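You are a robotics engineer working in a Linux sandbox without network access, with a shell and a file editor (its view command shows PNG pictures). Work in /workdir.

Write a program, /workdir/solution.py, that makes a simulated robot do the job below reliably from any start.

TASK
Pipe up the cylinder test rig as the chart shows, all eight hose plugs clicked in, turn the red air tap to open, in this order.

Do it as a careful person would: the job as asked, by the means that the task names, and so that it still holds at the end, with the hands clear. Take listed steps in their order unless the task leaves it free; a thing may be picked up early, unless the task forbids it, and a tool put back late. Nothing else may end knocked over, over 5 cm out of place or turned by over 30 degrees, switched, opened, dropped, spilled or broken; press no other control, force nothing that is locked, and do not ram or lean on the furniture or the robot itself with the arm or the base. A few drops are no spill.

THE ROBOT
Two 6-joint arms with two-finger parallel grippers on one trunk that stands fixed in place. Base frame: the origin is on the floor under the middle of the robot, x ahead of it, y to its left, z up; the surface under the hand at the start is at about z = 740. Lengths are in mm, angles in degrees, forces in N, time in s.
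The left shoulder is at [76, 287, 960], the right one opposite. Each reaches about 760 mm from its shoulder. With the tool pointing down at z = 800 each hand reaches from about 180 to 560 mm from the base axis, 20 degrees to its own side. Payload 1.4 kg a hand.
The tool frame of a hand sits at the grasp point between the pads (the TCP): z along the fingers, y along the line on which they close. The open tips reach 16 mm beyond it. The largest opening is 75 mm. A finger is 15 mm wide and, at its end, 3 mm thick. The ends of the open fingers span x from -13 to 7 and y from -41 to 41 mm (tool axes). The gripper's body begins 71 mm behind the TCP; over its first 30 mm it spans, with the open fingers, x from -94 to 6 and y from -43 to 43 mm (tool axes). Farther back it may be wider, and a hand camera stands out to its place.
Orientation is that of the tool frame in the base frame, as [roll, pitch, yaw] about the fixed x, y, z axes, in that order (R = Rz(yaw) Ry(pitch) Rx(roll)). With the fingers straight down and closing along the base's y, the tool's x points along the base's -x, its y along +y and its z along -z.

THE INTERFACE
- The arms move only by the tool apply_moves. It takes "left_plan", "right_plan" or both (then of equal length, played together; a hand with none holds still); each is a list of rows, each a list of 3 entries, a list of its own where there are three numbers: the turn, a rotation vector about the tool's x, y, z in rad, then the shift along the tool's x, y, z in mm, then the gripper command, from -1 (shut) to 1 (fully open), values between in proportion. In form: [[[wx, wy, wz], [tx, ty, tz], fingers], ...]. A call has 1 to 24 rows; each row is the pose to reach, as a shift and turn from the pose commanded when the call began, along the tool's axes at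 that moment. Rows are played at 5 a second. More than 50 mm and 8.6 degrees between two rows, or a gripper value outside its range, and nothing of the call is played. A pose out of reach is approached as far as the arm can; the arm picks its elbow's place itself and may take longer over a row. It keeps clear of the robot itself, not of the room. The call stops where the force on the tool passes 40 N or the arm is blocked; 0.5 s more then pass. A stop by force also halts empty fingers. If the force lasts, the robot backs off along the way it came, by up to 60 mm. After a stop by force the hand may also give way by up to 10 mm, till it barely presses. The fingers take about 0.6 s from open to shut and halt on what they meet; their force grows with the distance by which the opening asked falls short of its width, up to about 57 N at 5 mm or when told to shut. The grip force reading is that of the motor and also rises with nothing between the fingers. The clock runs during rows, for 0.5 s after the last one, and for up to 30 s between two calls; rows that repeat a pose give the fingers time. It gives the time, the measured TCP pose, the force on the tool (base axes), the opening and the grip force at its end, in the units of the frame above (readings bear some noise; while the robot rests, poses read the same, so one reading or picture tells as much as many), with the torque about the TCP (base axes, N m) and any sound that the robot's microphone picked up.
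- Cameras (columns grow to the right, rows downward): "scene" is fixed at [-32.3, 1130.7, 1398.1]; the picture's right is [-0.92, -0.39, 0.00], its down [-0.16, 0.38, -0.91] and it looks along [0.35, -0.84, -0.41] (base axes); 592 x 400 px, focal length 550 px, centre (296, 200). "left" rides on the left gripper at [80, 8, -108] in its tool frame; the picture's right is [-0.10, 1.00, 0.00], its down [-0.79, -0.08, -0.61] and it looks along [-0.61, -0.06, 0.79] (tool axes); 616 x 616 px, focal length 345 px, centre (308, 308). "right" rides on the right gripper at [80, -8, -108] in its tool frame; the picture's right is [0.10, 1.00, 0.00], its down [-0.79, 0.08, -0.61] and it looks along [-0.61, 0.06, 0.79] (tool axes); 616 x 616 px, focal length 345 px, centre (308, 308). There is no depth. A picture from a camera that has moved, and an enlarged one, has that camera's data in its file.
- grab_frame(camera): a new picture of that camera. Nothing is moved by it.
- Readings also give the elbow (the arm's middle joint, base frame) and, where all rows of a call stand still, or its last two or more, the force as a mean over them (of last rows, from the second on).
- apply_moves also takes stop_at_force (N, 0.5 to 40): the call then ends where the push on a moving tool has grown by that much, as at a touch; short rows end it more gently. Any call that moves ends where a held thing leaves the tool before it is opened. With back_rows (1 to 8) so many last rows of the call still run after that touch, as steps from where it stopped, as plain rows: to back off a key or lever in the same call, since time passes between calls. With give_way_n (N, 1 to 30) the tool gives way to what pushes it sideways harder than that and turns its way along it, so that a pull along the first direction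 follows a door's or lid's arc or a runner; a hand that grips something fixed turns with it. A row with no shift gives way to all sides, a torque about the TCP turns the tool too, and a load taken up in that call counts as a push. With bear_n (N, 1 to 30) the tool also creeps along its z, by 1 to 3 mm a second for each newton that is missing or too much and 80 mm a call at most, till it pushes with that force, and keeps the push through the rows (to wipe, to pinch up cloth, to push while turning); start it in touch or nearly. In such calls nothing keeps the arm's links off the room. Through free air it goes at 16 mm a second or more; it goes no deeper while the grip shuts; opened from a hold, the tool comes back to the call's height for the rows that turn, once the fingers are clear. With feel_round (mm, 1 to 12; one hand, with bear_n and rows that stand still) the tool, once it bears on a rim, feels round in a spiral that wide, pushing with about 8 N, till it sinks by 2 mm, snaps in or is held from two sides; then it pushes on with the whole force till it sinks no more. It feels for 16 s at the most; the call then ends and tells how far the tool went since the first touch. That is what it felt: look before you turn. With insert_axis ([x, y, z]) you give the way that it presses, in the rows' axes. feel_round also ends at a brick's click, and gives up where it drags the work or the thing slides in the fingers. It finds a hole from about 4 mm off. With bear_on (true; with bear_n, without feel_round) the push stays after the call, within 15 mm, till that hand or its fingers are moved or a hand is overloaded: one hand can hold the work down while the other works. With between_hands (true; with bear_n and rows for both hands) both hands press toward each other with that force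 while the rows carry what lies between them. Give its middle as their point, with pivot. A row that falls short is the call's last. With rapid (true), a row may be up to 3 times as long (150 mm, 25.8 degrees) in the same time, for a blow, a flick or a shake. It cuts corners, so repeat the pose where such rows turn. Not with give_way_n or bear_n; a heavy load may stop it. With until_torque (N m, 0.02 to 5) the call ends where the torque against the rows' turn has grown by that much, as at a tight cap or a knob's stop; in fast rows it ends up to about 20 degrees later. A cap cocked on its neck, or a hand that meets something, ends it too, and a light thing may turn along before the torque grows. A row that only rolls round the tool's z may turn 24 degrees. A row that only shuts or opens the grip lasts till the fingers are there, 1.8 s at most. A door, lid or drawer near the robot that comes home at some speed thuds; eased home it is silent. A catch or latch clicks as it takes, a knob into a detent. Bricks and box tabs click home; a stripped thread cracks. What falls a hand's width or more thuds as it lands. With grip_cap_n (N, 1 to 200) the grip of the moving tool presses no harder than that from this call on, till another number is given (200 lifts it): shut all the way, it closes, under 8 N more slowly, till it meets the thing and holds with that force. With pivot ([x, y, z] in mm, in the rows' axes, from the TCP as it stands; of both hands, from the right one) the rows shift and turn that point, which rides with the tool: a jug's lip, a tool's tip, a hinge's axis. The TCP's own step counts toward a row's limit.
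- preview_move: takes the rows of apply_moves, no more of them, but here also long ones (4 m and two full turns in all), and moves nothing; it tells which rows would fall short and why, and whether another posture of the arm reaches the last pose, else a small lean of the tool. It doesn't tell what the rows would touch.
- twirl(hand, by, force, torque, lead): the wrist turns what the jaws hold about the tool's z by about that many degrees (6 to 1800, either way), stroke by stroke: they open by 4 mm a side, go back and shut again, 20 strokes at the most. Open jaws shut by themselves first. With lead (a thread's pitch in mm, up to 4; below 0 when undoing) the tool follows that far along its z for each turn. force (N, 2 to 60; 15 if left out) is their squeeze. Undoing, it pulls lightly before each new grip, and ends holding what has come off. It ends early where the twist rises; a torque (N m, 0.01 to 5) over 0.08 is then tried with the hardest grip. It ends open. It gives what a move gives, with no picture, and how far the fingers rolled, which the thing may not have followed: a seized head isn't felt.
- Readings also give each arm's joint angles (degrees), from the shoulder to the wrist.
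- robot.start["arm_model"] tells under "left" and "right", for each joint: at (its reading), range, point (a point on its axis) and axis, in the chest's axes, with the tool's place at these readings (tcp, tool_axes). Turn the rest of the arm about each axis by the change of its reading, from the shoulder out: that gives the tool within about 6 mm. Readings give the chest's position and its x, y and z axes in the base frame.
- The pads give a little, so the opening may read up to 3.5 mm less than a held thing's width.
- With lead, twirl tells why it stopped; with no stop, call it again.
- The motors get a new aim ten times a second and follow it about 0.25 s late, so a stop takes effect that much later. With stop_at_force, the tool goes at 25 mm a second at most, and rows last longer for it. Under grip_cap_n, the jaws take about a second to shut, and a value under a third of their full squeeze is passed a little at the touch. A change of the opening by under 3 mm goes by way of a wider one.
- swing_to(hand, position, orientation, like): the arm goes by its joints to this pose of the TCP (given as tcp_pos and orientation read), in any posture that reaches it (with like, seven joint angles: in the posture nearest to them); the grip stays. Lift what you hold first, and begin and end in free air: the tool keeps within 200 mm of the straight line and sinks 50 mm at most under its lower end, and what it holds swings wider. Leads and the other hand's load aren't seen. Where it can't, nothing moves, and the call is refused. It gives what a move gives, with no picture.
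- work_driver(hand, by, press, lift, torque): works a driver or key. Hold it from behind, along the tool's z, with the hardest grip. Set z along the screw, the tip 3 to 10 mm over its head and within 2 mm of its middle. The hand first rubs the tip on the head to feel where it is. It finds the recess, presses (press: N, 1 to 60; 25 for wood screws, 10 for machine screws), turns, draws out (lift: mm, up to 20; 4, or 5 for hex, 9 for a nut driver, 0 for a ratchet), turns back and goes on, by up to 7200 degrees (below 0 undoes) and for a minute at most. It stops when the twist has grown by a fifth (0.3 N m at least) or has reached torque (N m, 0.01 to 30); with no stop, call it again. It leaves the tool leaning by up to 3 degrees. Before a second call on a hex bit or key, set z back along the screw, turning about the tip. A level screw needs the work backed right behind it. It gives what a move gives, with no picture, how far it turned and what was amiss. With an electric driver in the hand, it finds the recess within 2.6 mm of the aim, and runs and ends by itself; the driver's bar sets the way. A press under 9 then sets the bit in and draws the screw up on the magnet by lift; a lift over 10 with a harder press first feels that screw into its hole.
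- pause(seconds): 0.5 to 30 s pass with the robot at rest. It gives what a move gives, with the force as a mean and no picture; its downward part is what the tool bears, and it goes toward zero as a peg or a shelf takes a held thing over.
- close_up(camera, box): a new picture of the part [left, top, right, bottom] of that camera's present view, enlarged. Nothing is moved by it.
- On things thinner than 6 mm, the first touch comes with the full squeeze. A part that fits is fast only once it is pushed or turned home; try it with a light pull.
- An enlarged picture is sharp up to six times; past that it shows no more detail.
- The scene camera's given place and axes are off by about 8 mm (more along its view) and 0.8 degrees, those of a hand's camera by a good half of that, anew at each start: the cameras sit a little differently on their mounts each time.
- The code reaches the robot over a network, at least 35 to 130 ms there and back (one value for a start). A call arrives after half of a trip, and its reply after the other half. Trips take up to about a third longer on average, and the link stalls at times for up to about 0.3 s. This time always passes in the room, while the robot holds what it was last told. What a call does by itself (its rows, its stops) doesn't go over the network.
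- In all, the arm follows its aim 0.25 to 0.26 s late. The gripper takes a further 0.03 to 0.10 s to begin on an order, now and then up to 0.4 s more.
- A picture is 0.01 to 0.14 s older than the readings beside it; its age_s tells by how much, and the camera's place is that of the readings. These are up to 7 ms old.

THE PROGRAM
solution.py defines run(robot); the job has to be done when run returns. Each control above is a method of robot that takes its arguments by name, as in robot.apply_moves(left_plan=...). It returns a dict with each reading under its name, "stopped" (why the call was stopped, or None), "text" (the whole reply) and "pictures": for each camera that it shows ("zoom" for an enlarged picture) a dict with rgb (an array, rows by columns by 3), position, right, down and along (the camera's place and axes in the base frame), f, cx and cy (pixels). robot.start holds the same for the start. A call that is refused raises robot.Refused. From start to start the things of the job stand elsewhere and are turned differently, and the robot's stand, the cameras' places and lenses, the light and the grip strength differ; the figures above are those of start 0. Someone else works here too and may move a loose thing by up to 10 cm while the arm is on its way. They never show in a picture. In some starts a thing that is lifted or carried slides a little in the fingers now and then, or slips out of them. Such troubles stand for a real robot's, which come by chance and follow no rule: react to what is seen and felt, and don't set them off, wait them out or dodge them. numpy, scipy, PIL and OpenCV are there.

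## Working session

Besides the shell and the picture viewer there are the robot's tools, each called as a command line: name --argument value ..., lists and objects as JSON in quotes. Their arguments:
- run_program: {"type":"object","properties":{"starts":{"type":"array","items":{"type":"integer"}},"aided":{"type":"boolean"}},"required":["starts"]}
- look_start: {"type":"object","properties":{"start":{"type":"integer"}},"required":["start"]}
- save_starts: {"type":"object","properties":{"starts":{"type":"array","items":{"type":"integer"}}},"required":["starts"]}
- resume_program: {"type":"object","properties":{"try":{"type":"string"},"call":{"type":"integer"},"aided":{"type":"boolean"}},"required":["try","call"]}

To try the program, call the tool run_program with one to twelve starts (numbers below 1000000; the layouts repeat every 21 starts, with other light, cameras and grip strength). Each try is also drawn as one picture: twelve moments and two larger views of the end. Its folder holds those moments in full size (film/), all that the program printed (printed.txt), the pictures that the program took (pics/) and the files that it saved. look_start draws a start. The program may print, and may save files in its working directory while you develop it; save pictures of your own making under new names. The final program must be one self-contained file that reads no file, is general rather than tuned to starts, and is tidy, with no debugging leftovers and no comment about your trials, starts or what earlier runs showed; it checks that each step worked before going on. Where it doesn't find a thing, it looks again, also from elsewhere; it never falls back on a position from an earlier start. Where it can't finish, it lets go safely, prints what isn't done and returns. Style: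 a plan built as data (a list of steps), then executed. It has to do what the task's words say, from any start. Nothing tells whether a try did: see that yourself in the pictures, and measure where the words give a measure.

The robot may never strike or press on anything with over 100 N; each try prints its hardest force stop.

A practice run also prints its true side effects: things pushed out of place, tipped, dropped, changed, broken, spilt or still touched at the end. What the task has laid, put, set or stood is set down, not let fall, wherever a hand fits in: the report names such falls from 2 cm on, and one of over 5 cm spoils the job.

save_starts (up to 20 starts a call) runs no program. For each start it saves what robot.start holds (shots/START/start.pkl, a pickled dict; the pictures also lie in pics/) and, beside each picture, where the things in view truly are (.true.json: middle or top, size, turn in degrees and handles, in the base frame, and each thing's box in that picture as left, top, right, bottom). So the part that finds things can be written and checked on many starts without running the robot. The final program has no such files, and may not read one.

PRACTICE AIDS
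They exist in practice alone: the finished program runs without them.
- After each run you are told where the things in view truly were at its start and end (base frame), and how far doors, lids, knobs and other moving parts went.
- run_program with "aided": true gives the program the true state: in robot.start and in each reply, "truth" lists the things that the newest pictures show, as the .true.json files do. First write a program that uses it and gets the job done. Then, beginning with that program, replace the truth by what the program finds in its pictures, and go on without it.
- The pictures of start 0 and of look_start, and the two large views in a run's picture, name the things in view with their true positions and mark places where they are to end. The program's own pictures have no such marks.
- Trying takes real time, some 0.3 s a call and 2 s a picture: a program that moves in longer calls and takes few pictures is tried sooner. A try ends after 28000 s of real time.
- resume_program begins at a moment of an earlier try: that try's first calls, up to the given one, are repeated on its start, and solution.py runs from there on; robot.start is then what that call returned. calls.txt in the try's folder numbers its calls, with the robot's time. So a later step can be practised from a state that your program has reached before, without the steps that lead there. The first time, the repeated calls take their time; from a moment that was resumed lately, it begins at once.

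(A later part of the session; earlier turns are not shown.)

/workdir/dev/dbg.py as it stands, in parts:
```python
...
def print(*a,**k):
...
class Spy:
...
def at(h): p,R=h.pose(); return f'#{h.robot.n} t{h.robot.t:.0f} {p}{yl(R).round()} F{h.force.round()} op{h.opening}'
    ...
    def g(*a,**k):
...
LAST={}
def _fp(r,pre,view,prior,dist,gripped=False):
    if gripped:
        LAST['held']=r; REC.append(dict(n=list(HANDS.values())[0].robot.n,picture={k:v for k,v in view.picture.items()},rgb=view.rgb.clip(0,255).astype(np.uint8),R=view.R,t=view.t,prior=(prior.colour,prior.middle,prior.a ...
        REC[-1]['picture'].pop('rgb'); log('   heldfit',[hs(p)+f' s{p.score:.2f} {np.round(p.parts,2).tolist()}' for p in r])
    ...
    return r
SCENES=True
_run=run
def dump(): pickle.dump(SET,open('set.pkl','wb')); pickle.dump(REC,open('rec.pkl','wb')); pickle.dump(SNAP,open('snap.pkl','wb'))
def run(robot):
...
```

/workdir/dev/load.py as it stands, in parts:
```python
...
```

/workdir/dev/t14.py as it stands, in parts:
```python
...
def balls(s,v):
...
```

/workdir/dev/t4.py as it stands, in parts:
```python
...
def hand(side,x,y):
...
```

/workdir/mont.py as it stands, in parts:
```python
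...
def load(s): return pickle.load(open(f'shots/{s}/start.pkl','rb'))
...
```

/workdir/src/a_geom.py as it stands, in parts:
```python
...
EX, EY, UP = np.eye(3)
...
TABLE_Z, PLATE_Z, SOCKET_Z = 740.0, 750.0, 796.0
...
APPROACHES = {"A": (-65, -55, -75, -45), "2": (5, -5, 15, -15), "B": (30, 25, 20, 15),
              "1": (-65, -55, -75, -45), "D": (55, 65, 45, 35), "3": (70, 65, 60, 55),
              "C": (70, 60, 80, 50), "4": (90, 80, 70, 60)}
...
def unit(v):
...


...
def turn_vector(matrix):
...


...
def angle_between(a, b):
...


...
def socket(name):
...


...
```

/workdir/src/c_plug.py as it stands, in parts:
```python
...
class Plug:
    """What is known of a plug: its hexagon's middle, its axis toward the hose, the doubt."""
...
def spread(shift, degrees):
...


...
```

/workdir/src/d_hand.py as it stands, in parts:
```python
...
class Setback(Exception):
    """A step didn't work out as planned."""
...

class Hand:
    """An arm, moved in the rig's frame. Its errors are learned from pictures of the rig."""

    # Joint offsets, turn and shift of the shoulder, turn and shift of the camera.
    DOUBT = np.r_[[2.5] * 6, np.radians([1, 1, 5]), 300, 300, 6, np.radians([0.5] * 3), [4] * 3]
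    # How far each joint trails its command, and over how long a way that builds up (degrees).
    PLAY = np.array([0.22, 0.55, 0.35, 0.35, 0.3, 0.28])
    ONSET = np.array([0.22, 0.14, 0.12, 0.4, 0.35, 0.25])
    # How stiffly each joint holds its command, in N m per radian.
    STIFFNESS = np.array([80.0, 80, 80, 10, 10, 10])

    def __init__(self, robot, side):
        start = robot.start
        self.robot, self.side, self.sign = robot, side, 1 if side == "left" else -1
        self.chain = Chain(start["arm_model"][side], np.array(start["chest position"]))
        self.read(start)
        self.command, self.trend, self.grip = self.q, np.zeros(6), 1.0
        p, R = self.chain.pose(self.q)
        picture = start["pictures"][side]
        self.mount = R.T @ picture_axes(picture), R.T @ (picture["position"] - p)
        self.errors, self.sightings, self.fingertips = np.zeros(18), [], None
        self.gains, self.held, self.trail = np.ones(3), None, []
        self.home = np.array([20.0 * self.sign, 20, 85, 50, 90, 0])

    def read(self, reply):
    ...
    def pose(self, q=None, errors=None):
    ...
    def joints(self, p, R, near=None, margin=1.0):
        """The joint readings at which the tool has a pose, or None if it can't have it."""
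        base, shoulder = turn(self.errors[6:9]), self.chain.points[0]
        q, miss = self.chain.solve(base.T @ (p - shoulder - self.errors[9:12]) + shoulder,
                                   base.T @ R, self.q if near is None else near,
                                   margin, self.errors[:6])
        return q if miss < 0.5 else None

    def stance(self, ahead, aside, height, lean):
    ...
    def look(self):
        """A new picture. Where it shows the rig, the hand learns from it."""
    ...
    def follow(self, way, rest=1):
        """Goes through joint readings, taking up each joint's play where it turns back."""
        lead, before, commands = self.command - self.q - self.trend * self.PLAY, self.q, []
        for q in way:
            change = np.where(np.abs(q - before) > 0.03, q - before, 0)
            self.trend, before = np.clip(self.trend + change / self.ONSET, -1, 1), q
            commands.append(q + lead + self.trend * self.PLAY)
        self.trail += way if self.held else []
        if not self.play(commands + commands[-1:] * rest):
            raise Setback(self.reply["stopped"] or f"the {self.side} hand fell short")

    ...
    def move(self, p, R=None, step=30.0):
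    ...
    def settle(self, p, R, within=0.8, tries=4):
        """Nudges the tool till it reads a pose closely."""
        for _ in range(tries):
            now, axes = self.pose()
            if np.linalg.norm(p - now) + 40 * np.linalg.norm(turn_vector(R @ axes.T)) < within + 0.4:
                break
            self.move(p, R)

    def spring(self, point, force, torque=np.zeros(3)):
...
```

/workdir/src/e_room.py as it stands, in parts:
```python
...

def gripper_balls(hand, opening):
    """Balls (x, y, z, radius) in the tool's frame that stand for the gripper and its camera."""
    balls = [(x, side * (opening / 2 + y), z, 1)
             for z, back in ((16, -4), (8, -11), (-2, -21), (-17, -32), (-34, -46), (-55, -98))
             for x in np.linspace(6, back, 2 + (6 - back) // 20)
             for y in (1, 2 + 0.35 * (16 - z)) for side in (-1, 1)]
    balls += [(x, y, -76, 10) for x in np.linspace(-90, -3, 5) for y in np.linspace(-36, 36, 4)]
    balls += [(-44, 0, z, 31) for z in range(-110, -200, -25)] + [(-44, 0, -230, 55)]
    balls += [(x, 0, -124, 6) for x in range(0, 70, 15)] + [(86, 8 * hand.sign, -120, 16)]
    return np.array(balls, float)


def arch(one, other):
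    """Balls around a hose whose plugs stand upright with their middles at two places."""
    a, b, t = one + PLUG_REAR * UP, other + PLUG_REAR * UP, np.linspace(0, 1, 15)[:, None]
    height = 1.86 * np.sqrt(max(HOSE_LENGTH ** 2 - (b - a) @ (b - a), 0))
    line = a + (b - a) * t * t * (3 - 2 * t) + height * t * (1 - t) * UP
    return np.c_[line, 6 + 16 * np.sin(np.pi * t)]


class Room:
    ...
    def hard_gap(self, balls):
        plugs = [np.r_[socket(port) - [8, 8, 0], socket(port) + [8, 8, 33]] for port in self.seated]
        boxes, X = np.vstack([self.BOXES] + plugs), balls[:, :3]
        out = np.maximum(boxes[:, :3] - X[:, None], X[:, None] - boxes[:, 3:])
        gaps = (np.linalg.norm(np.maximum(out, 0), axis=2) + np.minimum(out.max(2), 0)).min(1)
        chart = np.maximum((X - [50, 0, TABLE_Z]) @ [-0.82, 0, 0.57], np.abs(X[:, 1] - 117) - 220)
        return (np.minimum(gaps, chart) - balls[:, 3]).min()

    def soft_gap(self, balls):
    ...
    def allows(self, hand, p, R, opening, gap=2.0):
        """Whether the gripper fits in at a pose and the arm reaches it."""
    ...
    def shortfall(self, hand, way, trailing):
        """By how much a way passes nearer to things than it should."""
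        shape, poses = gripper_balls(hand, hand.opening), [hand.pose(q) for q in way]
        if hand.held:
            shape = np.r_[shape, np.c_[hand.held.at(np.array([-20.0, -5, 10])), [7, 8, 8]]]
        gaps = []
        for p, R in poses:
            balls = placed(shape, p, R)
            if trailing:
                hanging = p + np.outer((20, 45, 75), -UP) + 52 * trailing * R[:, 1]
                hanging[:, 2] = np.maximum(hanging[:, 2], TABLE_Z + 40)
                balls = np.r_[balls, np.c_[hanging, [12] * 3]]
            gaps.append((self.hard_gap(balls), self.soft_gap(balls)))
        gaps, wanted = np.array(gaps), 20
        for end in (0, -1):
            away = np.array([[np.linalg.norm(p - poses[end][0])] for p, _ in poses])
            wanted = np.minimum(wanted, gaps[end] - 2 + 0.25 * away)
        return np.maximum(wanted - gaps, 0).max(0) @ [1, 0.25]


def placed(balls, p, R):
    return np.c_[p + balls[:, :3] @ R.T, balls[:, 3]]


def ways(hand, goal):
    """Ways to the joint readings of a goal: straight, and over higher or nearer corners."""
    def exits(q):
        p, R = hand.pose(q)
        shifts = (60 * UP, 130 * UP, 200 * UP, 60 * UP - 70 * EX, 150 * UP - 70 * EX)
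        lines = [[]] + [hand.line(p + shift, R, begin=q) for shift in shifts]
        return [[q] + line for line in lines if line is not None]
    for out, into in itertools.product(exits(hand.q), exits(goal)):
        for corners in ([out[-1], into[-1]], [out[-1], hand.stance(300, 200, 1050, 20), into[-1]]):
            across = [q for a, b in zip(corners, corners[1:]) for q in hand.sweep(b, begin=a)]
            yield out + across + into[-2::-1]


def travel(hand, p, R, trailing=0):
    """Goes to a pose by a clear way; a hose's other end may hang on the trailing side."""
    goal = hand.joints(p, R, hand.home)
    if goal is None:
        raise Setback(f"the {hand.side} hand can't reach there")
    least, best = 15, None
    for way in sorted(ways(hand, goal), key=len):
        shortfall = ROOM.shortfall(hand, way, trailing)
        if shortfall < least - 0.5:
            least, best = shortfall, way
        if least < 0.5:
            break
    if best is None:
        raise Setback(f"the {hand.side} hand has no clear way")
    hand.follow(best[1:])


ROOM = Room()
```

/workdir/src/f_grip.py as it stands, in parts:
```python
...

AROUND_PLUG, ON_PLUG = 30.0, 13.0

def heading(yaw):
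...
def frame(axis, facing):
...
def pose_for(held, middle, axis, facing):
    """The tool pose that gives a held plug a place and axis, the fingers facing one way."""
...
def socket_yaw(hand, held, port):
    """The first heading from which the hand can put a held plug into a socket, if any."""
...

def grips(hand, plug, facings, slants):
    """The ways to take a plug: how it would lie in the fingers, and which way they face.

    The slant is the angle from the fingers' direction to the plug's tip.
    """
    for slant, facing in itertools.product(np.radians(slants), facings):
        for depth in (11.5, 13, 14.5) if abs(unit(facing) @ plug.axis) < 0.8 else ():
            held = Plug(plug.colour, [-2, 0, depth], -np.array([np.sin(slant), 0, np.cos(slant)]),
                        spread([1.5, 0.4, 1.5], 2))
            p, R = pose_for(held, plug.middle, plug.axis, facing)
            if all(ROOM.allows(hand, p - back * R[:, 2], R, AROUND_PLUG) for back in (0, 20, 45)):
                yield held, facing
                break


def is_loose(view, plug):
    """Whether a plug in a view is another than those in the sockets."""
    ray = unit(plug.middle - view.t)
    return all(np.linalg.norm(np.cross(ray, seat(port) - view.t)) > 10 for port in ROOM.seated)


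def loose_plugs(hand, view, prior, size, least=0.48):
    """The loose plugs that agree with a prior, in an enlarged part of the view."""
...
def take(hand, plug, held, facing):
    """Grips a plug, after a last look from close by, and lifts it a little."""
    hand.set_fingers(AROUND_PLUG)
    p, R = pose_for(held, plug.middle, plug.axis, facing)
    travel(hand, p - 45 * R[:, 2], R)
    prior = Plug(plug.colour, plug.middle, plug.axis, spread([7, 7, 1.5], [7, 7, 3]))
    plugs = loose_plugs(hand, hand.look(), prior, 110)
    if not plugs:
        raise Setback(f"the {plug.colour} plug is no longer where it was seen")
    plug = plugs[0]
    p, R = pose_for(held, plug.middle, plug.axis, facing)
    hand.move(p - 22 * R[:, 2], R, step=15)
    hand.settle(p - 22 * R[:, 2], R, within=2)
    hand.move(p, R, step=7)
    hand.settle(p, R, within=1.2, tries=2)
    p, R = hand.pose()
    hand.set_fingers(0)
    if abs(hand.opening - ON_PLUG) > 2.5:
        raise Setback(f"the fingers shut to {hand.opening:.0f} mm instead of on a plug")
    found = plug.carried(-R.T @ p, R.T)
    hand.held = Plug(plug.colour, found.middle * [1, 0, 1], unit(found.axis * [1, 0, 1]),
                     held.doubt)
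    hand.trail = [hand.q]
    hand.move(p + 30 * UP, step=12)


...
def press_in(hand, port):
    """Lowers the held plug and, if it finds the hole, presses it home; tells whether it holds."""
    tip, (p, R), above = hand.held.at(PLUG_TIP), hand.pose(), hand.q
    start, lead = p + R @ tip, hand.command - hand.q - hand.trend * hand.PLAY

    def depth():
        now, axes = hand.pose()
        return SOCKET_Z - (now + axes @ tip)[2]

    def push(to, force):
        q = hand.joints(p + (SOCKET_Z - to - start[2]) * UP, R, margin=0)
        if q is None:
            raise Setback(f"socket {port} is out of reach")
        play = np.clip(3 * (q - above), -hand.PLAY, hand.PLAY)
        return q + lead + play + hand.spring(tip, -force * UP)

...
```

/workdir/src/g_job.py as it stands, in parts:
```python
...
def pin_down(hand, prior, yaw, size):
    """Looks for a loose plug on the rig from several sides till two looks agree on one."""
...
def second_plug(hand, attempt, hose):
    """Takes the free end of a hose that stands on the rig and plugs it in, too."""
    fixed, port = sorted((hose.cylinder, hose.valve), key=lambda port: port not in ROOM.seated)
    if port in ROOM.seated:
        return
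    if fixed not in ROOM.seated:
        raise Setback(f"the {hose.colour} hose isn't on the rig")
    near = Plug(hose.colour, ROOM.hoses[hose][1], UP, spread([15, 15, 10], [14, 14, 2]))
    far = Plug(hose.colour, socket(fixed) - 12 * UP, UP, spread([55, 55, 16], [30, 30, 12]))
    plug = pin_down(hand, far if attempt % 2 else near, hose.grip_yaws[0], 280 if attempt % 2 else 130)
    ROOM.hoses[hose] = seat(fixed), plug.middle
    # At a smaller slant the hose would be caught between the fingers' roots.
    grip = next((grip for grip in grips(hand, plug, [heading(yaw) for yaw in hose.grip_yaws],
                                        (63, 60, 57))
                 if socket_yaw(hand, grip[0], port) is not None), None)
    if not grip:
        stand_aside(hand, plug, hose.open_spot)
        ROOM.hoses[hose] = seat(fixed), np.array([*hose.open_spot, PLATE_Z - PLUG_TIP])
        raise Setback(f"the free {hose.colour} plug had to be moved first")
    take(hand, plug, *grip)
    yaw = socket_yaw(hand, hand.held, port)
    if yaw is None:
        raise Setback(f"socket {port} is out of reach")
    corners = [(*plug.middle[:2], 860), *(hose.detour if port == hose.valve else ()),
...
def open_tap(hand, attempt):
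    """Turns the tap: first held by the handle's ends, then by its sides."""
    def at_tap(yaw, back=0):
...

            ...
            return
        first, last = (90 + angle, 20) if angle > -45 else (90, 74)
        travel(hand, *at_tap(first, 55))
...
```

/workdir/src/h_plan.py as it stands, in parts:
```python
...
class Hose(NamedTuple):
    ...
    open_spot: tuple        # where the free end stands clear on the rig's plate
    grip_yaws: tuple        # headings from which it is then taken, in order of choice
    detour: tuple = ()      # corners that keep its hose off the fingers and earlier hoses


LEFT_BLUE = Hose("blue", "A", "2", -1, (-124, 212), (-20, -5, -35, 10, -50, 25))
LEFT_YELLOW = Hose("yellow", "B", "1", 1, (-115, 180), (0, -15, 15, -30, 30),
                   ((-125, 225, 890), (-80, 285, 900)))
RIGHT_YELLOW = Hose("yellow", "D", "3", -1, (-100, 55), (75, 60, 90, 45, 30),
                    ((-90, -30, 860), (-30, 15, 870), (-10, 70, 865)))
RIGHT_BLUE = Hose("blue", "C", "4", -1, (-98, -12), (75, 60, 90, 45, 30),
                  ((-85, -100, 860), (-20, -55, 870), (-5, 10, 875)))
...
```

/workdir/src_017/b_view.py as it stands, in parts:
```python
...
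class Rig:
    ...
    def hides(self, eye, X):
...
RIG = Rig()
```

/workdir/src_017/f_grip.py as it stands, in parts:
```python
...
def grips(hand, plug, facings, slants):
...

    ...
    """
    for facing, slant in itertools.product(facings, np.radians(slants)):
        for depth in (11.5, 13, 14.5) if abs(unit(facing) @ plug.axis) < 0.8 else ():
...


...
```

```bash
cd /workdir && python3 - <<'E'
def sub(f,a,b):
    s=open(f).read(); assert s.count(a)==1,(f,a,s.count(a)); open(f,'w').write(s.replace(a,b))
f='src/e_room.py'
s=open(f).read(); a=s.index("def gripper_balls("); b=s.index("def arch(")
ball=s[a:b]; s=s[:a]+s[b:]
a=s.index("def placed("); b=s.index("def ways("); s=s[:a]+s[b:]
s=s.replace("""        boxes, X = np.vstack([self.BOXES] + plugs), balls[:, :3]
        out = np.maximum(boxes[:, :3] - X[:, None], X[:, None] - boxes[:, 3:])
        gaps = (np.linalg.norm(np.maximum(out, 0), axis=2) + np.minimum(out.max(2), 0)).min(1)
        chart = np.maximum((X - [50, 0, TABLE_Z]) @ [-0.82, 0, 0.57], np.abs(X[:, 1] - 117) - 220)
        return (np.minimum(gaps, chart) - balls[:, 3]).min()
""","""        chart = np.maximum((balls[:, :3] - [50, 0, TABLE_Z]) @ [-0.82, 0, 0.57],
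                           np.abs(balls[:, 1] - 117) - 220)
        return min(box_gap(balls, np.vstack([self.BOXES] + plugs)), (chart - balls[:, 3]).min())
""")
s=s.replace("gripper_balls(hand, ","gripper_balls(hand.sign, ")
s=s.replace("""        shape, poses = gripper""","""        if min(map(hand.body_gap, way[1:])) < min(hand.body_gap(way[0]), 0):
            return np.inf
        shape, poses = gripper""")
open(f,'w').write(s)
for f in ('src/f_grip.py','src/g_job.py'):
    s=open(f).read().replace("gripper_balls(hand, ","gripper_balls(hand.sign, "); open(f,'w').write(s)
f='src/d_hand.py'
sub(f,"class Hand:",'''def gripper_balls(sign, opening):
    """Balls (x, y, z, radius) in the tool's frame that stand for the gripper and its camera."""
    fingers = [(x, side * (opening / 2 + y), z, 1)
               for z, back in ((16, -4), (8, -11), (-2, -21), (-17, -32), (-34, -46), (-55, -98))
               for x in [*range(6, back, -20), back]
               for y in (1, 2 + 0.35 * (16 - z)) for side in (-1, 1)]
    body = [(x, y, -76, 10) for x in range(-91, 0, 22) for y in range(-36, 37, 24)]
    wrist = [(-44, 0, z, 31) for z in range(-110, -200, -25)] + [(-44, 0, -230, 55)]
    camera = [(x, 0, -124, 6) for x in range(0, 70, 15)] + [(86, 8 * sign, -120, 18)]
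    return np.array(fingers + body + wrist + camera, float)


def placed(balls, p, R):
    return np.c_[p + balls[:, :3] @ R.T, balls[:, 3]]


def box_gap(balls, boxes):
    """The least gap between balls and boxes (given by two corners), below 0 where they meet."""
    X = balls[:, None, :3]
    out = np.maximum(boxes[:, :3] - X, X - boxes[:, 3:])
    gaps = np.linalg.norm(np.maximum(out, 0), axis=2) + np.minimum(out.max(2), 0)
    return (gaps - balls[:, 3:]).min()


class Hand:''')
sub(f,"""    STIFFNESS = np.array([80.0, 80, 80, 10, 10, 10])
""","""    STIFFNESS = np.array([80.0, 80, 80, 10, 10, 10])
    # The robot's own stand and shoulders, in its base frame.
    BODY = np.array([[-300, -450, 800, 152, 450, 850], [0, 255, 800, 112, 330, 985],
                     [0, -330, 800, 112, -255, 985]])
""")
sub(f,"        return q if miss < 0.5 else None\n",'''        return q if miss < 0.5 and self.body_gap(q) > margin - 2 else None

    def body_gap(self, q):
        """How much nearer to the robot's body the gripper may come than at these readings."""
        return box_gap(placed(gripper_balls(self.sign, 45), *self.chain.pose(q)), self.BODY) - 16
''')
sub('src/f_grip.py',"for slant, facing in itertools.product(np.radians(slants), facings):","for facing, slant in itertools.product(facings, np.radians(slants)):")
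E
cat dev/t4.py; cat > dev/t15.py <<'E'
exec(open('/workdir/dev/t4.py').read())
def study(side,fixed,others,azs,yaws,port):
  ROOM.seated=others+[fixed]
  for az in azs:
    pos=socket(fixed)+52*heading(az); pos[2]=777; ax=unit(UP+np.tan(np.radians(10))*heading(az-12*(1 if side=='right' else 0)))
    pl=Plug('blue',pos,ax,spread(1,1)); row=[]
    for y in yaws:
        best=[]
        for x0,y0 in ((469,-5),(469,-205),(569,-5),(569,-205)):
            h=hand(side,x0,y0); g=next((g for g in grips(h,pl,[heading(y)],(66,63,60,57,54,50)) if socket_yaw(h,g[0],port) is not None),None)
            best.append(0 if not g else round(angle_between(g[0].axis,-UP)))
        row.append(f'{y}:{min(best)}'+(f'-{max(best)}' if max(best)!=min(best) else ''))
    print(fixed,az,pos[:2].round(),*row)
study('right','D',list('AB12'),(-55,-45,-35,-25,-15,0),(30,45,52,60,68,75,90),'3')
study('right','C',list('AB12D3'),(-40,-30,-20,-10,0),(30,45,52,60,68,75,90),'4')
study('left','A',[],(-165,-155,-145,-135),(10,-5,-20,-35,-50,-65),'2')
study('left','B',list('A2'),(120,130,140,150),(30,15,0,-15,-30,-45),'1')
E
python3 dev/t15.py
```

```text
exec(open('/workdir/dev/load.py').read())
class Fake: start=pickle.load(open('/workdir/shots/0/start.pkl','rb'))
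def hand(side,x,y):
    h=Hand(Fake,side); h.errors[9:11]=-x,-y; return h
def held(a,d=11.5): a=np.radians(a); return Plug('blue',[-2,0,d],-np.array([np.sin(a),0,np.cos(a)]),spread(1,1))
if __name__=='__main__' and len(sys.argv)>1:
  for side,hose in (('left',LEFT_BLUE),('left',LEFT_YELLOW),('right',RIGHT_YELLOW),('right',RIGHT_BLUE)):
    for port,yaws,als in ((hose.cylinder,hose.first_yaws,(63,71)),(hose.valve,hose.second_yaws,(56,44))):
        print(port,[ [[socket_yaw(hand(side,x,y),held(a),port,yaws) for y in (-5,-105,-205)] for x in (469,519,569)] for a in als])
  for x in (469,569):
    for y in (-5,-205):
        h=hand('right',x,y); print(x,y,[(yaw,h.joints(TAP_HANDLE-attitude(yaw,50)@[0,0,8],attitude(yaw,50),h.home) is not None) for yaw in (100,90,60,25)])
D -55 [-120.   47.] 30:0 45:0 52:0 60:0 68:0 75:0 90:0
D -45 [-113.   53.] 30:0 45:0 52:0 60:0 68:0 75:0 90:0
D -35 [-107.   60.] 30:0 45:0 52:0 60:0 68:0 75:0 90:0
D -25 [-103.   68.] 30:60 45:54 52:0 60:0 68:54 75:57 90:54
D -15 [-100.   77.] 30:0 45:60 52:63 60:60 68:60 75:0 90:0
D 0 [-98.  90.] 30:0 45:0 52:0 60:0 68:0 75:0 90:0
C -40 [-110.  -33.] 30:60-63 45:60 52:60 60:57 68:57 75:54 90:0-54
C -30 [-105.  -26.] 30:63 45:60 52:60 60:60 68:57 75:57 90:0-54
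C -20 [-101.  -18.] 30:54 45:63 52:63 60:60 68:60 75:57 90:50-57
C -10 [-99.  -9.] 30:0 45:66 52:63 60:63 68:60 75:60 90:54-57
C 0 [-98.   0.] 30:0 45:0 52:57 60:63 68:63 75:60 90:60
A -165 [-125.  217.] 10:0-50 -5:0-50 -20:0-54 -35:0-54 -50:50-57 -65:60
A -155 [-122.  208.] 10:0-50 -5:0-54 -20:0-54 -35:0-57 -50:50-60 -65:63
A -145 [-118.  200.] 10:0-54 -5:0-54 -20:0-57 -35:0-60 -50:54-60 -65:63
A -135 [-112.  193.] 10:0-54 -5:0-54 -20:0-57 -35:0-60 -50:57-63 -65:66
B 120 [-101.  185.] 30:0 15:0 0:0-57 -15:0 -30:0 -45:0
B 130 [-108.  180.] 30:60 15:0-57 0:0-54 -15:0-54 -30:0-50 -45:0
B 140 [-115.  173.] 30:0-57 15:0-54 0:0-54 -15:0-50 -30:0-50 -45:0-50
B 150 [-120.  166.] 30:0-57 15:0-54 0:0-50 -15:0-50 -30:0-50 -45:0-50
```

```bash
cd /workdir && grep -h -E 'took|  held|press [34]' runs/018_start5/log.txt runs/018_start1/log.txt | grep -B2 -E 'press [34]' | sed 's/  */ /g' | cut -c1-170; python3 - <<'E'
def sub(f,a,b):
    s=open(f).read(); assert s.count(a)==1,(f,a,s.count(a)); open(f,'w').write(s.replace(a,b))
f='/workdir/src/f_grip.py'
s=open(f).read(); a=s.index("def grips("); b=s.index("def is_loose(")
s=s[:a]+'''def grips(hand, plug, facings, slants, depths=(11.5, 13, 14.5), rises=(0,)):
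    """The ways to take a plug: how it would lie in the fingers, and which way they face.

    The slant is the angle from the fingers' direction to the plug's tip, the depth how far
    out along the fingers its axis lies, the rise how far behind its middle it is gripped.
    """
    facings = [facing for facing in facings if abs(facing @ plug.axis) < 0.8]
    for slant, rise, facing, depth in itertools.product(np.radians(slants), rises, facings, depths):
        axis = -np.array([np.sin(slant), 0, np.cos(slant)])
        held = Plug(plug.colour, [-2, 0, depth] - rise * axis, axis, spread([1.5, 0.4, 1.5], 2))
        p, R = pose_for(held, plug.middle, plug.axis, facing)
        if all(ROOM.allows(hand, p - back * R[:, 2], R, AROUND_PLUG) for back in (0, 20, 45)):
            yield held, facing


'''+s[b:]
open(f,'w').write(s)
sub(f,"AROUND_PLUG, ON_PLUG = 30.0, 13.0","AROUND_PLUG, ON_PLUG = 27.0, 13.0")
E
cat > dev/t15.py <<'E'
exec(open('/workdir/dev/t4.py').read())
def study(side,fixed,others,azs,yaws,port,r=52):
  ROOM.seated=others+[fixed]
  for az in azs:
    pos=socket(fixed)+r*heading(az); pos[2]=777; ax=unit(UP+np.tan(np.radians(10))*heading(az-12*(1 if side=='right' else 0)))
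    pl=Plug('blue',pos,ax,spread(1,1)); row=[]
    for y in yaws:
        best=[]
        for x0,y0 in ((469,-5),(469,-205),(569,-5),(569,-205)):
            h=hand(side,x0,y0); g=next((g for g in grips(h,pl,[heading(y)],(63,60,57,54,50),(12,),(0,3,5.5)) if socket_yaw(h,g[0],port) is not None),None)
            best.append(0 if not g else round(angle_between(g[0].axis,-UP)))
        row.append(f'{y}:{min(best)}'+(f'-{max(best)}' if max(best)!=min(best) else ''))
    print(fixed,az,pos[:2].round(),*row)
study('right','D',list('AB12'),(-55,-45,-35,-25,-15,0),(30,45,52,60,68,75,90),'3',55)
study('right','C',list('AB12D3'),(-30,-20,-10,0),(30,45,52,60,68,75,90),'4',55)
study('left','A',[],(-165,-155,-145,-135),(-5,-20,-35,-50,-65,-80),'2',48)
study('left','B',list('A2'),(120,130,140,150),(55,42,30,15,0,-15,-30),'1')
E
python3 dev/t15.py
```

```text
 heldfit ['[-3.4 -0.3 15.2] a56.9 b-0.1 s0.81 [0.92, 0.77]', '[-12.4 -0.1 -2.3] a10.9 b0.3 s0.38 [0.76, 0.24]']
 held #248 t339 [ -5.7 111.8 853.2][70. 57. 0.] F[-4. -2. 2.] op13.9 [-3.4 -0.3 15.2] a56.9 b-0.1 | [ -0.5 125.4 843.3] az-7 t0 s0.81 d[-0.5 1.4 1.3] Ty145t0
 press 3 True [-0.5 0.1 3.5] (-1,-1,-3.4|4) (-1,-2,-7.0|5) (-1,-2,-10.4|8) (-2,-3,-13.2|13) (-3,-2,-18.9|15) (-0,-1,-12.2|-1) (1,-0,-9.7|-3) (0,-1,-12.3|2)
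--
 heldfit ['[-1.5 -0.1 15.9] a63.6 b-0.3 s0.83 [0.95, 0.76]']
 held #326 t438 [ 0.3 63.2 848.2][90. 63. 1.] F[ 6. -2. -1.] op12.9 [-1.5 -0.1 15.9] a63.6 b-0.3 | [ 0.3 78.1 838. ] az10 t1 s0.83 d[1.3 1.1 2. ] Ty180t2
 press 4 True [-0.8 -0. 7.1] (1,0,-5.7|4) (1,0,-10.3|8) (1,-1,-12.8|11) (1,-0,-17.1|10) (1,2,-11.6|-0) (1,2,-9.4|-6) (1,1,-12.1|2)
--
 heldfit ['[-2. -0.3 10.6] a60.4 b0.1 s0.83 [0.95, 0.75]']
 held #378 t516 [ -5.6 113.1 852.2][70. 60. 0.] F[-4. -3. -0.] op14.9 [-2. -0.3 10.6] a60.4 b0.1 | [ -1.9 122.5 844.1] az49 t1 s0.83 d[-0.9 1.5 1.1] Ty-175t1
 press 3 True [-1.3 0.6 3.2] (0,-2,-4.1|6) (-1,-1,-8.4|8) (-0,-2,-10.1|10) (0,-0,-7.4|1) (-0,0,-10.4|2) (-1,0,-10.2|-1) (1,0,-8.2|-8) (-1,1,-10.4|0)
--
 heldfit ['[-3.6 -0. 11.6] a62.9 b0.2 s0.83 [0.93, 0.8]']
 held #477 t647 [ 0.1 66.3 853.1][90. 63. -0.] F[-4. -1. 0.] op14.9 [-3.6 -0. 11.6] a62.9 b0.2 | [ 0.2 78.3 846.6] az-146 t1 s0.83 d[-0.8 0.3 1.6] Ty-157t0
 press 4 True [ 0.3 -0.6 3.3] (0,-1,-4.1|4) (0,-1,-8.3|8) (1,-3,-10.3|10) (0,-3,-11.9|13) (-1,-3,-16.7|15) (0,-0,-12.2|2) (1,1,-10.0|-5) (0,0,-11.9|2)
D -55 [-118.   45.] 30:0 45:0 52:0 60:0 68:0 75:0 90:0
D -45 [-111.   51.] 30:54 45:50 52:0 60:0 68:0 75:0 90:0
D -35 [-105.   58.] 30:60-63 45:60 52:57 60:54 68:57 75:57 90:54
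D -25 [-100.   67.] 30:63 45:63 52:63 60:60 68:60 75:60 90:57
D -15 [-97.  76.] 30:0 45:63 52:63 60:63 68:57 75:0 90:0
D 0 [-95.  90.] 30:0 45:0 52:60 60:0 68:0 75:0 90:0
C -30 [-102.  -27.] 30:63 45:63 52:63 60:60 68:60 75:57 90:0-57
C -20 [-98. -19.] 30:63 45:63 52:63 60:63 68:60 75:60 90:50-57
C -10 [-96. -10.] 30:0 45:63 52:63 60:63 68:63 75:60 90:54-60
C 0 [-95.   0.] 30:0 45:0 52:63 60:63 68:63 75:63 90:60
A -165 [-121.  218.] -5:0-54 -20:0-54 -35:0-57 -50:54-60 -65:63 -80:63
A -155 [-119.  210.] -5:0-54 -20:0-57 -35:0-57 -50:54-60 -65:63 -80:63
A -145 [-114.  202.] -5:0-57 -20:0-57 -35:0-60 -50:57-63 -65:63 -80:63
A -135 [-109.  196.] -5:0-57 -20:0-60 -35:0-63 -50:60-63 -65:0 -80:0
B 120 [-101.  185.] 55:0 42:0 30:0 15:0 0:0-57 -15:0 -30:0
B 130 [-108.  180.] 55:0 42:0-63 30:60 15:0-57 0:0-57 -15:0-54 -30:0-54
B 140 [-115.  173.] 55:0-63 42:0-60 30:0-60 15:0-57 0:0-54 -15:0-54 -30:0-54
B 150 [-120.  166.] 55:0-63 42:0-60 30:0-57 15:0-57 0:0-54 -15:0-54 -30:0-54
```

```bash
cd /workdir && cat > dev/t16.py <<'E'
exec(open('/workdir/dev/load.py').read())
rows=[]
for f in glob.glob('/workdir/runs/'+sys.argv[1]+'*/set.pkl'):
    for side,n,q0,g,q1,t0,t1,c0,c1 in pickle.load(open(f,'rb')):
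        if g is None: continue
        for j in range(6): rows.append((j,g[j]-q0[j],q1[j]-g[j],t1[j]-t0[j],t0[j],c1[j]-c0[j],q1[j]-q0[j],q0[1],q0[2]))
A=np.array(rows)
for j in range(6):
    a=A[A[:,0]==j]; s=np.sign(a[:,1]); print('joint',j,'rms want %.2f rms left %.2f'%(np.sqrt((a[:,1]**2).mean()),np.sqrt((a[:,2]**2).mean())))
    for lo,hi in ((0,.01),(.01,.6),(.6,1.3),(1.3,2.1)):
        k=(abs(a[:,3])>=lo)&(abs(a[:,3])<hi)&(abs(a[:,1])>.03)
        if k.sum()>2: print('   dtrend',lo,hi,k.sum(),'want %.2f'%np.median(abs(a[k,1])),'over',np.percentile((a[:,2]*s)[k],[10,50,90]))
E
python3 dev/t16.py 018
```

```text
joint 0 rms want 0.12 rms left 0.09
   dtrend 0 0.01 7 want 0.07 over [-0.07  0.04  0.22]
   dtrend 0.01 0.6 46 want 0.07 over [-0.07 -0.    0.12]
   dtrend 0.6 1.3 14 want 0.16 over [-0.04 -0.    0.1 ]
   dtrend 1.3 2.1 3 want 0.47 over [-0.22 -0.04  0.23]
joint 1 rms want 0.38 rms left 0.32
   dtrend 0 0.01 41 want 0.23 over [-0.34  0.02  0.35]
   dtrend 0.01 0.6 16 want 0.05 over [-0.17 -0.04  0.08]
   dtrend 0.6 1.3 21 want 0.14 over [-0.16 -0.07  0.22]
   dtrend 1.3 2.1 14 want 0.35 over [-0.29 -0.12  0.52]
joint 2 rms want 0.62 rms left 0.60
   dtrend 0 0.01 33 want 0.20 over [-0.17  0.09  0.39]
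   dtrend 0.01 0.6 9 want 0.06 over [-0.13 -0.03  0.22]
   dtrend 0.6 1.3 16 want 0.11 over [-0.26 -0.07  0.21]
   dtrend 1.3 2.1 40 want 0.39 over [-0.15  0.2   0.63]
joint 3 rms want 0.71 rms left 0.57
   dtrend 0 0.01 28 want 0.27 over [-0.32  0.18  0.83]
   dtrend 0.01 0.6 22 want 0.15 over [-0.38 -0.14  0.4 ]
   dtrend 0.6 1.3 28 want 0.36 over [-0.38 -0.08  0.37]
   dtrend 1.3 2.1 17 want 0.92 over [-0.27  0.31  1.09]
joint 4 rms want 0.22 rms left 0.18
   dtrend 0 0.01 16 want 0.15 over [-0.27  0.1   0.27]
   dtrend 0.01 0.6 64 want 0.12 over [-0.2  -0.06  0.16]
   dtrend 0.6 1.3 8 want 0.31 over [-0.19 -0.13  0.23]
joint 5 rms want 0.26 rms left 0.22
   dtrend 0 0.01 20 want 0.10 over [-0.07  0.12  0.36]
   dtrend 0.01 0.6 32 want 0.09 over [-0.17 -0.03  0.1 ]
   dtrend 0.6 1.3 21 want 0.22 over [-0.2  -0.02  0.24]
   dtrend 1.3 2.1 15 want 0.48 over [-0.1   0.25  0.44]
```

```bash
cd /workdir && cat > dev/t17.py <<'E'
exec(open('/workdir/dev/load.py').read())
k=0
for f in sorted(glob.glob('/workdir/runs/'+sys.argv[1]+'*/set.pkl')):
    D=pickle.load(open(f,'rb')); seqs=[]
    for d in D:
        if seqs and d[1]==seqs[-1][-1][1]+1: seqs[-1].append(d)
        else: seqs.append([d])
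    for s in seqs:
        if len(s)>=4 and k<7:
            k+=1; print(s[0][0],s[0][1],s[0][2].round())
            for j in (1,2,3): print('   j',j,' '.join('[e%.2f lead%.2f]'%(d[2][j]-d[3][j],d[7][j]-d[2][j]) for d in s),'[e%.2f lead%.2f]'%(s[-1][4][j]-s[-1][3][j],s[-1][8][j]-s[-1][4][j]))
E
python3 dev/t17.py 018
```

```text
left 79 [ 17.  37. 162. -84.  75. -17.]
   j 1 [e0.14 lead0.22] [e-0.02 lead-0.30] [e0.18 lead-0.49] [e-0.22 lead-0.83] [e0.02 lead0.01]
   j 2 [e-0.51 lead-0.33] [e0.40 lead-0.03] [e-0.55 lead-0.17] [e0.62 lead-0.09] [e-0.57 lead-0.22]
   j 3 [e0.00 lead-0.11] [e-0.05 lead-0.06] [e-0.17 lead0.16] [e-0.23 lead0.54] [e-0.11 lead0.86]
left 110 [ 29.  31. 119. -22. 116.  17.]
   j 1 [e0.09 lead0.12] [e0.04 lead-0.26] [e0.05 lead-0.47] [e0.04 lead-0.70] [e0.01 lead-0.86]
   j 2 [e-0.34 lead0.26] [e0.25 lead0.02] [e-0.39 lead-0.29] [e-0.06 lead0.47] [e0.01 lead0.45]
   j 3 [e0.21 lead-0.81] [e-0.12 lead-0.68] [e0.37 lead-0.95] [e-0.31 lead-0.75] [e-0.17 lead-0.31]
right 380 [ 31.  48.  90. -11.  57. -20.]
   j 1 [e0.21 lead-0.35] [e0.14 lead-1.32] [e0.05 lead-1.64] [e0.04 lead-1.68] [e0.07 lead-1.75]
   j 2 [e-0.04 lead0.92] [e0.17 lead0.75] [e0.12 lead0.13] [e-0.40 lead0.34] [e-0.19 lead1.23]
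   j 3 [e-0.71 lead-1.02] [e-0.36 lead-0.04] [e0.39 lead-0.36] [e-0.35 lead-0.35] [e0.48 lead-0.52]
left 185 [  2.  45.  87.  17.  42. -49.]
   j 1 [e-0.23 lead-0.03] [e0.04 lead-0.07] [e0.14 lead-0.36] [e0.09 lead-1.01] [e0.09 lead-1.47]
   j 2 [e-0.09 lead2.28] [e0.62 lead1.66] [e-0.27 lead1.23] [e0.09 lead1.84] [e0.33 lead1.26]
   j 3 [e-0.45 lead-2.99] [e-0.34 lead-2.26] [e1.18 lead-3.14] [e0.20 lead-4.03] [e-0.60 lead-3.43]
right 232 [ 38.  35. 138. -68.  73.  -4.]
   j 1 [e-0.04 lead0.13] [e0.22 lead-0.09] [e0.11 lead-1.08] [e0.18 lead-1.48] [e-0.11 lead-1.37]
   j 2 [e-0.11 lead-0.78] [e-0.06 lead-0.39] [e-0.10 lead-0.11] [e0.18 lead-0.19] [e-0.17 lead-0.54]
   j 3 [e0.01 lead-1.35] [e-0.45 lead-0.89] [e-0.38 lead-0.12] [e-0.15 lead0.34] [e0.81 lead-0.47]
left 158 [ 20.  48.  86.  -1.  54. -25.]
   j 1 [e-0.05 lead1.56] [e0.02 lead1.53] [e0.05 lead1.48] [e0.03 lead1.27] [e0.06 lead1.20]
   j 2 [e0.47 lead-1.34] [e0.26 lead-2.30] [e0.14 lead-2.43] [e-0.01 lead-2.42] [e-0.04 lead-2.38]
   j 3 [e-0.68 lead3.02] [e-0.22 lead3.82] [e0.02 lead3.91] [e0.31 lead3.60] [e0.08 lead3.25]
right 209 [ 15.  18. 150. -50.  53. -23.]
   j 1 [e0.04 lead0.57] [e-0.03 lead0.42] [e0.34 lead0.08] [e0.16 lead-1.00] [e-0.15 lead-0.85]
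   j 2 [e0.36 lead-0.80] [e-0.10 lead-1.40] [e-0.15 lead-0.94] [e0.29 lead-0.84] [e-0.45 lead-1.09]
   j 3 [e-0.10 lead-1.10] [e-0.38 lead-0.63] [e-1.00 lead0.70] [e0.13 lead0.85] [e0.94 lead-0.20]
```

```bash
cd /workdir && W=200 ./lg.sh 018_start5 'STEP open' 'tap -75'; python3 - <<'E'
def sub(f,a,b):
    s=open(f).read(); assert s.count(a)==1,(f,a,s.count(a)); open(f,'w').write(s.replace(a,b))
f='/workdir/src/f_grip.py'
sub(f,'''    prior = Plug(plug.colour, plug.middle, plug.axis, spread([7, 7, 1.5], [7, 7, 3]))
    plugs = loose_plugs(hand, hand.look(), prior, 110)
    if not plugs:
        raise Setback(f"the {plug.colour} plug is no longer where it was seen")
    plug = plugs[0]
    p, R = pose_for(held, plug.middle, plug.axis, facing)
''','''    if not RIG.hides(hand.camera()[1], plug.at(np.array([-14.0]))).any():
        prior = Plug(plug.colour, plug.middle, plug.axis, spread([7, 7, 1.5], [7, 7, 3]))
        plugs = loose_plugs(hand, hand.look(), prior, 110)
        if not plugs:
            raise Setback(f"the {plug.colour} plug is no longer where it was seen")
        plug = min(plugs, key=lambda other: np.linalg.norm(other.middle - prior.middle))
        p, R = pose_for(held, plug.middle, plug.axis, facing)
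        if not ROOM.allows(hand, p, R, AROUND_PLUG, gap=-1):
            raise Setback(f"the {plug.colour} plug has moved to where the hand doesn't fit")
''')
f='/workdir/src/d_hand.py'
sub(f,"""    # How far each joint trails its command, and over how long a way that builds up (degrees).
    PLAY = np.array([0.22, 0.55, 0.35, 0.35, 0.3, 0.28])""","""    # How far each joint trails its command, and over how long a way that builds up (degrees).
    PLAY = np.array([0.22, 0.55, 0.28, 0.27, 0.27, 0.22])""")
sub(f,"self.command, self.trend, self.grip = self.q, np.zeros(6), 1.0","self.command, self.trend, self.slack, self.grip = self.q, np.zeros(6), self.PLAY, 1.0")
sub(f,"self.trend * self.PLAY, self.q, []","self.trend * self.slack, self.q, []")
sub(f,"commands.append(q + lead + self.trend * self.PLAY)","commands.append(q + lead + self.trend * self.slack)")
sub(f,'''        """Nudges the tool till it reads a pose closely."""
        for _ in range(tries):
            now, axes = self.pose()
            if np.linalg.norm(p - now) + 40 * np.linalg.norm(turn_vector(R @ axes.T)) < within + 0.4:
                break
            self.move(p, R)
''','''        """Nudges the tool till it reads a pose closely, and learns the joints' play there."""
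        goal = self.joints(p, R)
        for _ in range(0 if goal is None else tries):
            (now, axes), trend = self.pose(), self.trend
            if np.linalg.norm(p - now) + 40 * np.linalg.norm(turn_vector(R @ axes.T)) < within + 0.4:
                break
            self.follow([self.q + 0.8 * (goal - self.q)])
            change = self.trend - trend
            self.slack = np.clip(self.slack - (self.q - goal) * change / (change ** 2 + 1.5),
                                 0.2 * self.PLAY, 1.6 * self.PLAY)
''')
sub('/workdir/src/e_room.py',"    hand.follow(best[1:])","    hand.slack = (hand.slack + hand.PLAY) / 2\n    hand.follow(best[1:])")
f='/workdir/src/f_grip.py'
sub(f,"hand.trend * hand.PLAY","hand.trend * hand.slack")
sub(f,"-hand.PLAY, hand.PLAY","-hand.slack, hand.slack")
f='/workdir/src/g_job.py'
sub(f,'''    # At a smaller slant the hose would be caught between the fingers' roots.
    grip = next((grip for grip in grips(hand, plug, [heading(yaw) for yaw in hose.grip_yaws],
                                        (63, 60, 57))
                 if socket_yaw(hand, grip[0], port) is not None), None)
''','''    # At a small slant the hose lies between the fingers' roots, and needs slack for that.
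    has_slack = np.linalg.norm(socket(port) - socket(fixed)) < 130
    facings = [heading(yaw) for yaw in hose.grip_yaws[attempt // 2:]]
    grip = next((grip for grip in grips(hand, plug, facings, (63, 60, 57) + (54, 50) * int(has_slack),
                                        (12.5,), (0, 3, 5.5))
                 if socket_yaw(hand, grip[0], port) is not None), None)
''')
sub(f,"pin_down(hand, far if attempt % 2 else near, hose.grip_yaws[0], 280 if attempt % 2 else 130)","pin_down(hand, far if attempt % 2 else near, hose.look_yaw, 280 if attempt % 2 else 130)")
sub(f,"(90, 74)","(90, 70)")
f='/workdir/src/h_plan.py'
sub(f,"    grip_yaws: tuple        # headings from which it is then taken, in order of choice\n","    look_yaw: int           # the heading from which it is best seen there\n    grip_yaws: tuple        # the headings from which it is taken, in order of choice\n")
sub(f,"(-124, 212), (-20, -5, -35, 10, -50, 25))","(-124, 212), -20, (-65, -50, -80, -35, -20, -5))")
sub(f,"(-115, 180), (0, -15, 15, -30, 30),","(-117, 177), 0, (30, 42, 15, 0, -15, -30),")
sub(f,"(-100, 55), (75, 60, 90, 45, 30),","(-98, 64), 75, (60, 68, 52, 75, 45, 90),")
sub(f,"(-98, -12), (75, 60, 90, 45, 30),","(-96, -15), 70, (60, 68, 52, 75, 45, 90),")
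sub('/workdir/src/a_geom.py','"D": (55, 65, 45, 35)','"D": (58, 65, 50, 40)')
f='/workdir/dev/dbg.py'
sub(f,"def _fp(r,pre,view,prior,dist,gripped=False):\n","def _fp(r,pre,view,prior,dist,gripped=False):\n    if not gripped and view.f>400: VIEWS.append(dict(n=list(HANDS.values())[0].robot.n,R=view.R,t=view.t,gains=[h.gains for h in HANDS.values()],prior=(prior.colour,prior.middle,prior.axis,prior.doubt),truth=[t for t in list(HANDS.values())[0].robot.truth if 'plug' in t['name']],off=list(HANDS.values())[0].robot.off))\n")
sub(f,"LAST={}","LAST={}; VIEWS=[]")
sub(f,"pickle.dump(REC,open('rec.pkl','wb'));","pickle.dump(VIEWS,open('views.pkl','wb'));")
sub(f,"SCENES=True","SCENES=False")
E
./mk.sh dev/none.py
```

```text
STEP open the air tap right #352 t477
 travel #354 t483 [-24.8 -61.7 880.6][75 30 -0] F[-3 0 -0] op65.8 cpu0.3
 tap 4 [0.0]
 travel #357 t486 [15.3 -48.8 838.9][94 49 -4] F[-11 5 -1] op65.8 cpu0.2
 settle [-13.2 1 -4.8] [2.2 1.7 3.2] [-1.5 -0.5 -2.6] [-0.2 0.7 0.1]
 travel #368 t507 [-22.9 -57.8 884.3][75 30 -1] F[-2 1 0] op66.3 cpu0.3
 tap -75 [-72.5]
/workdir/runs/018_start5
```

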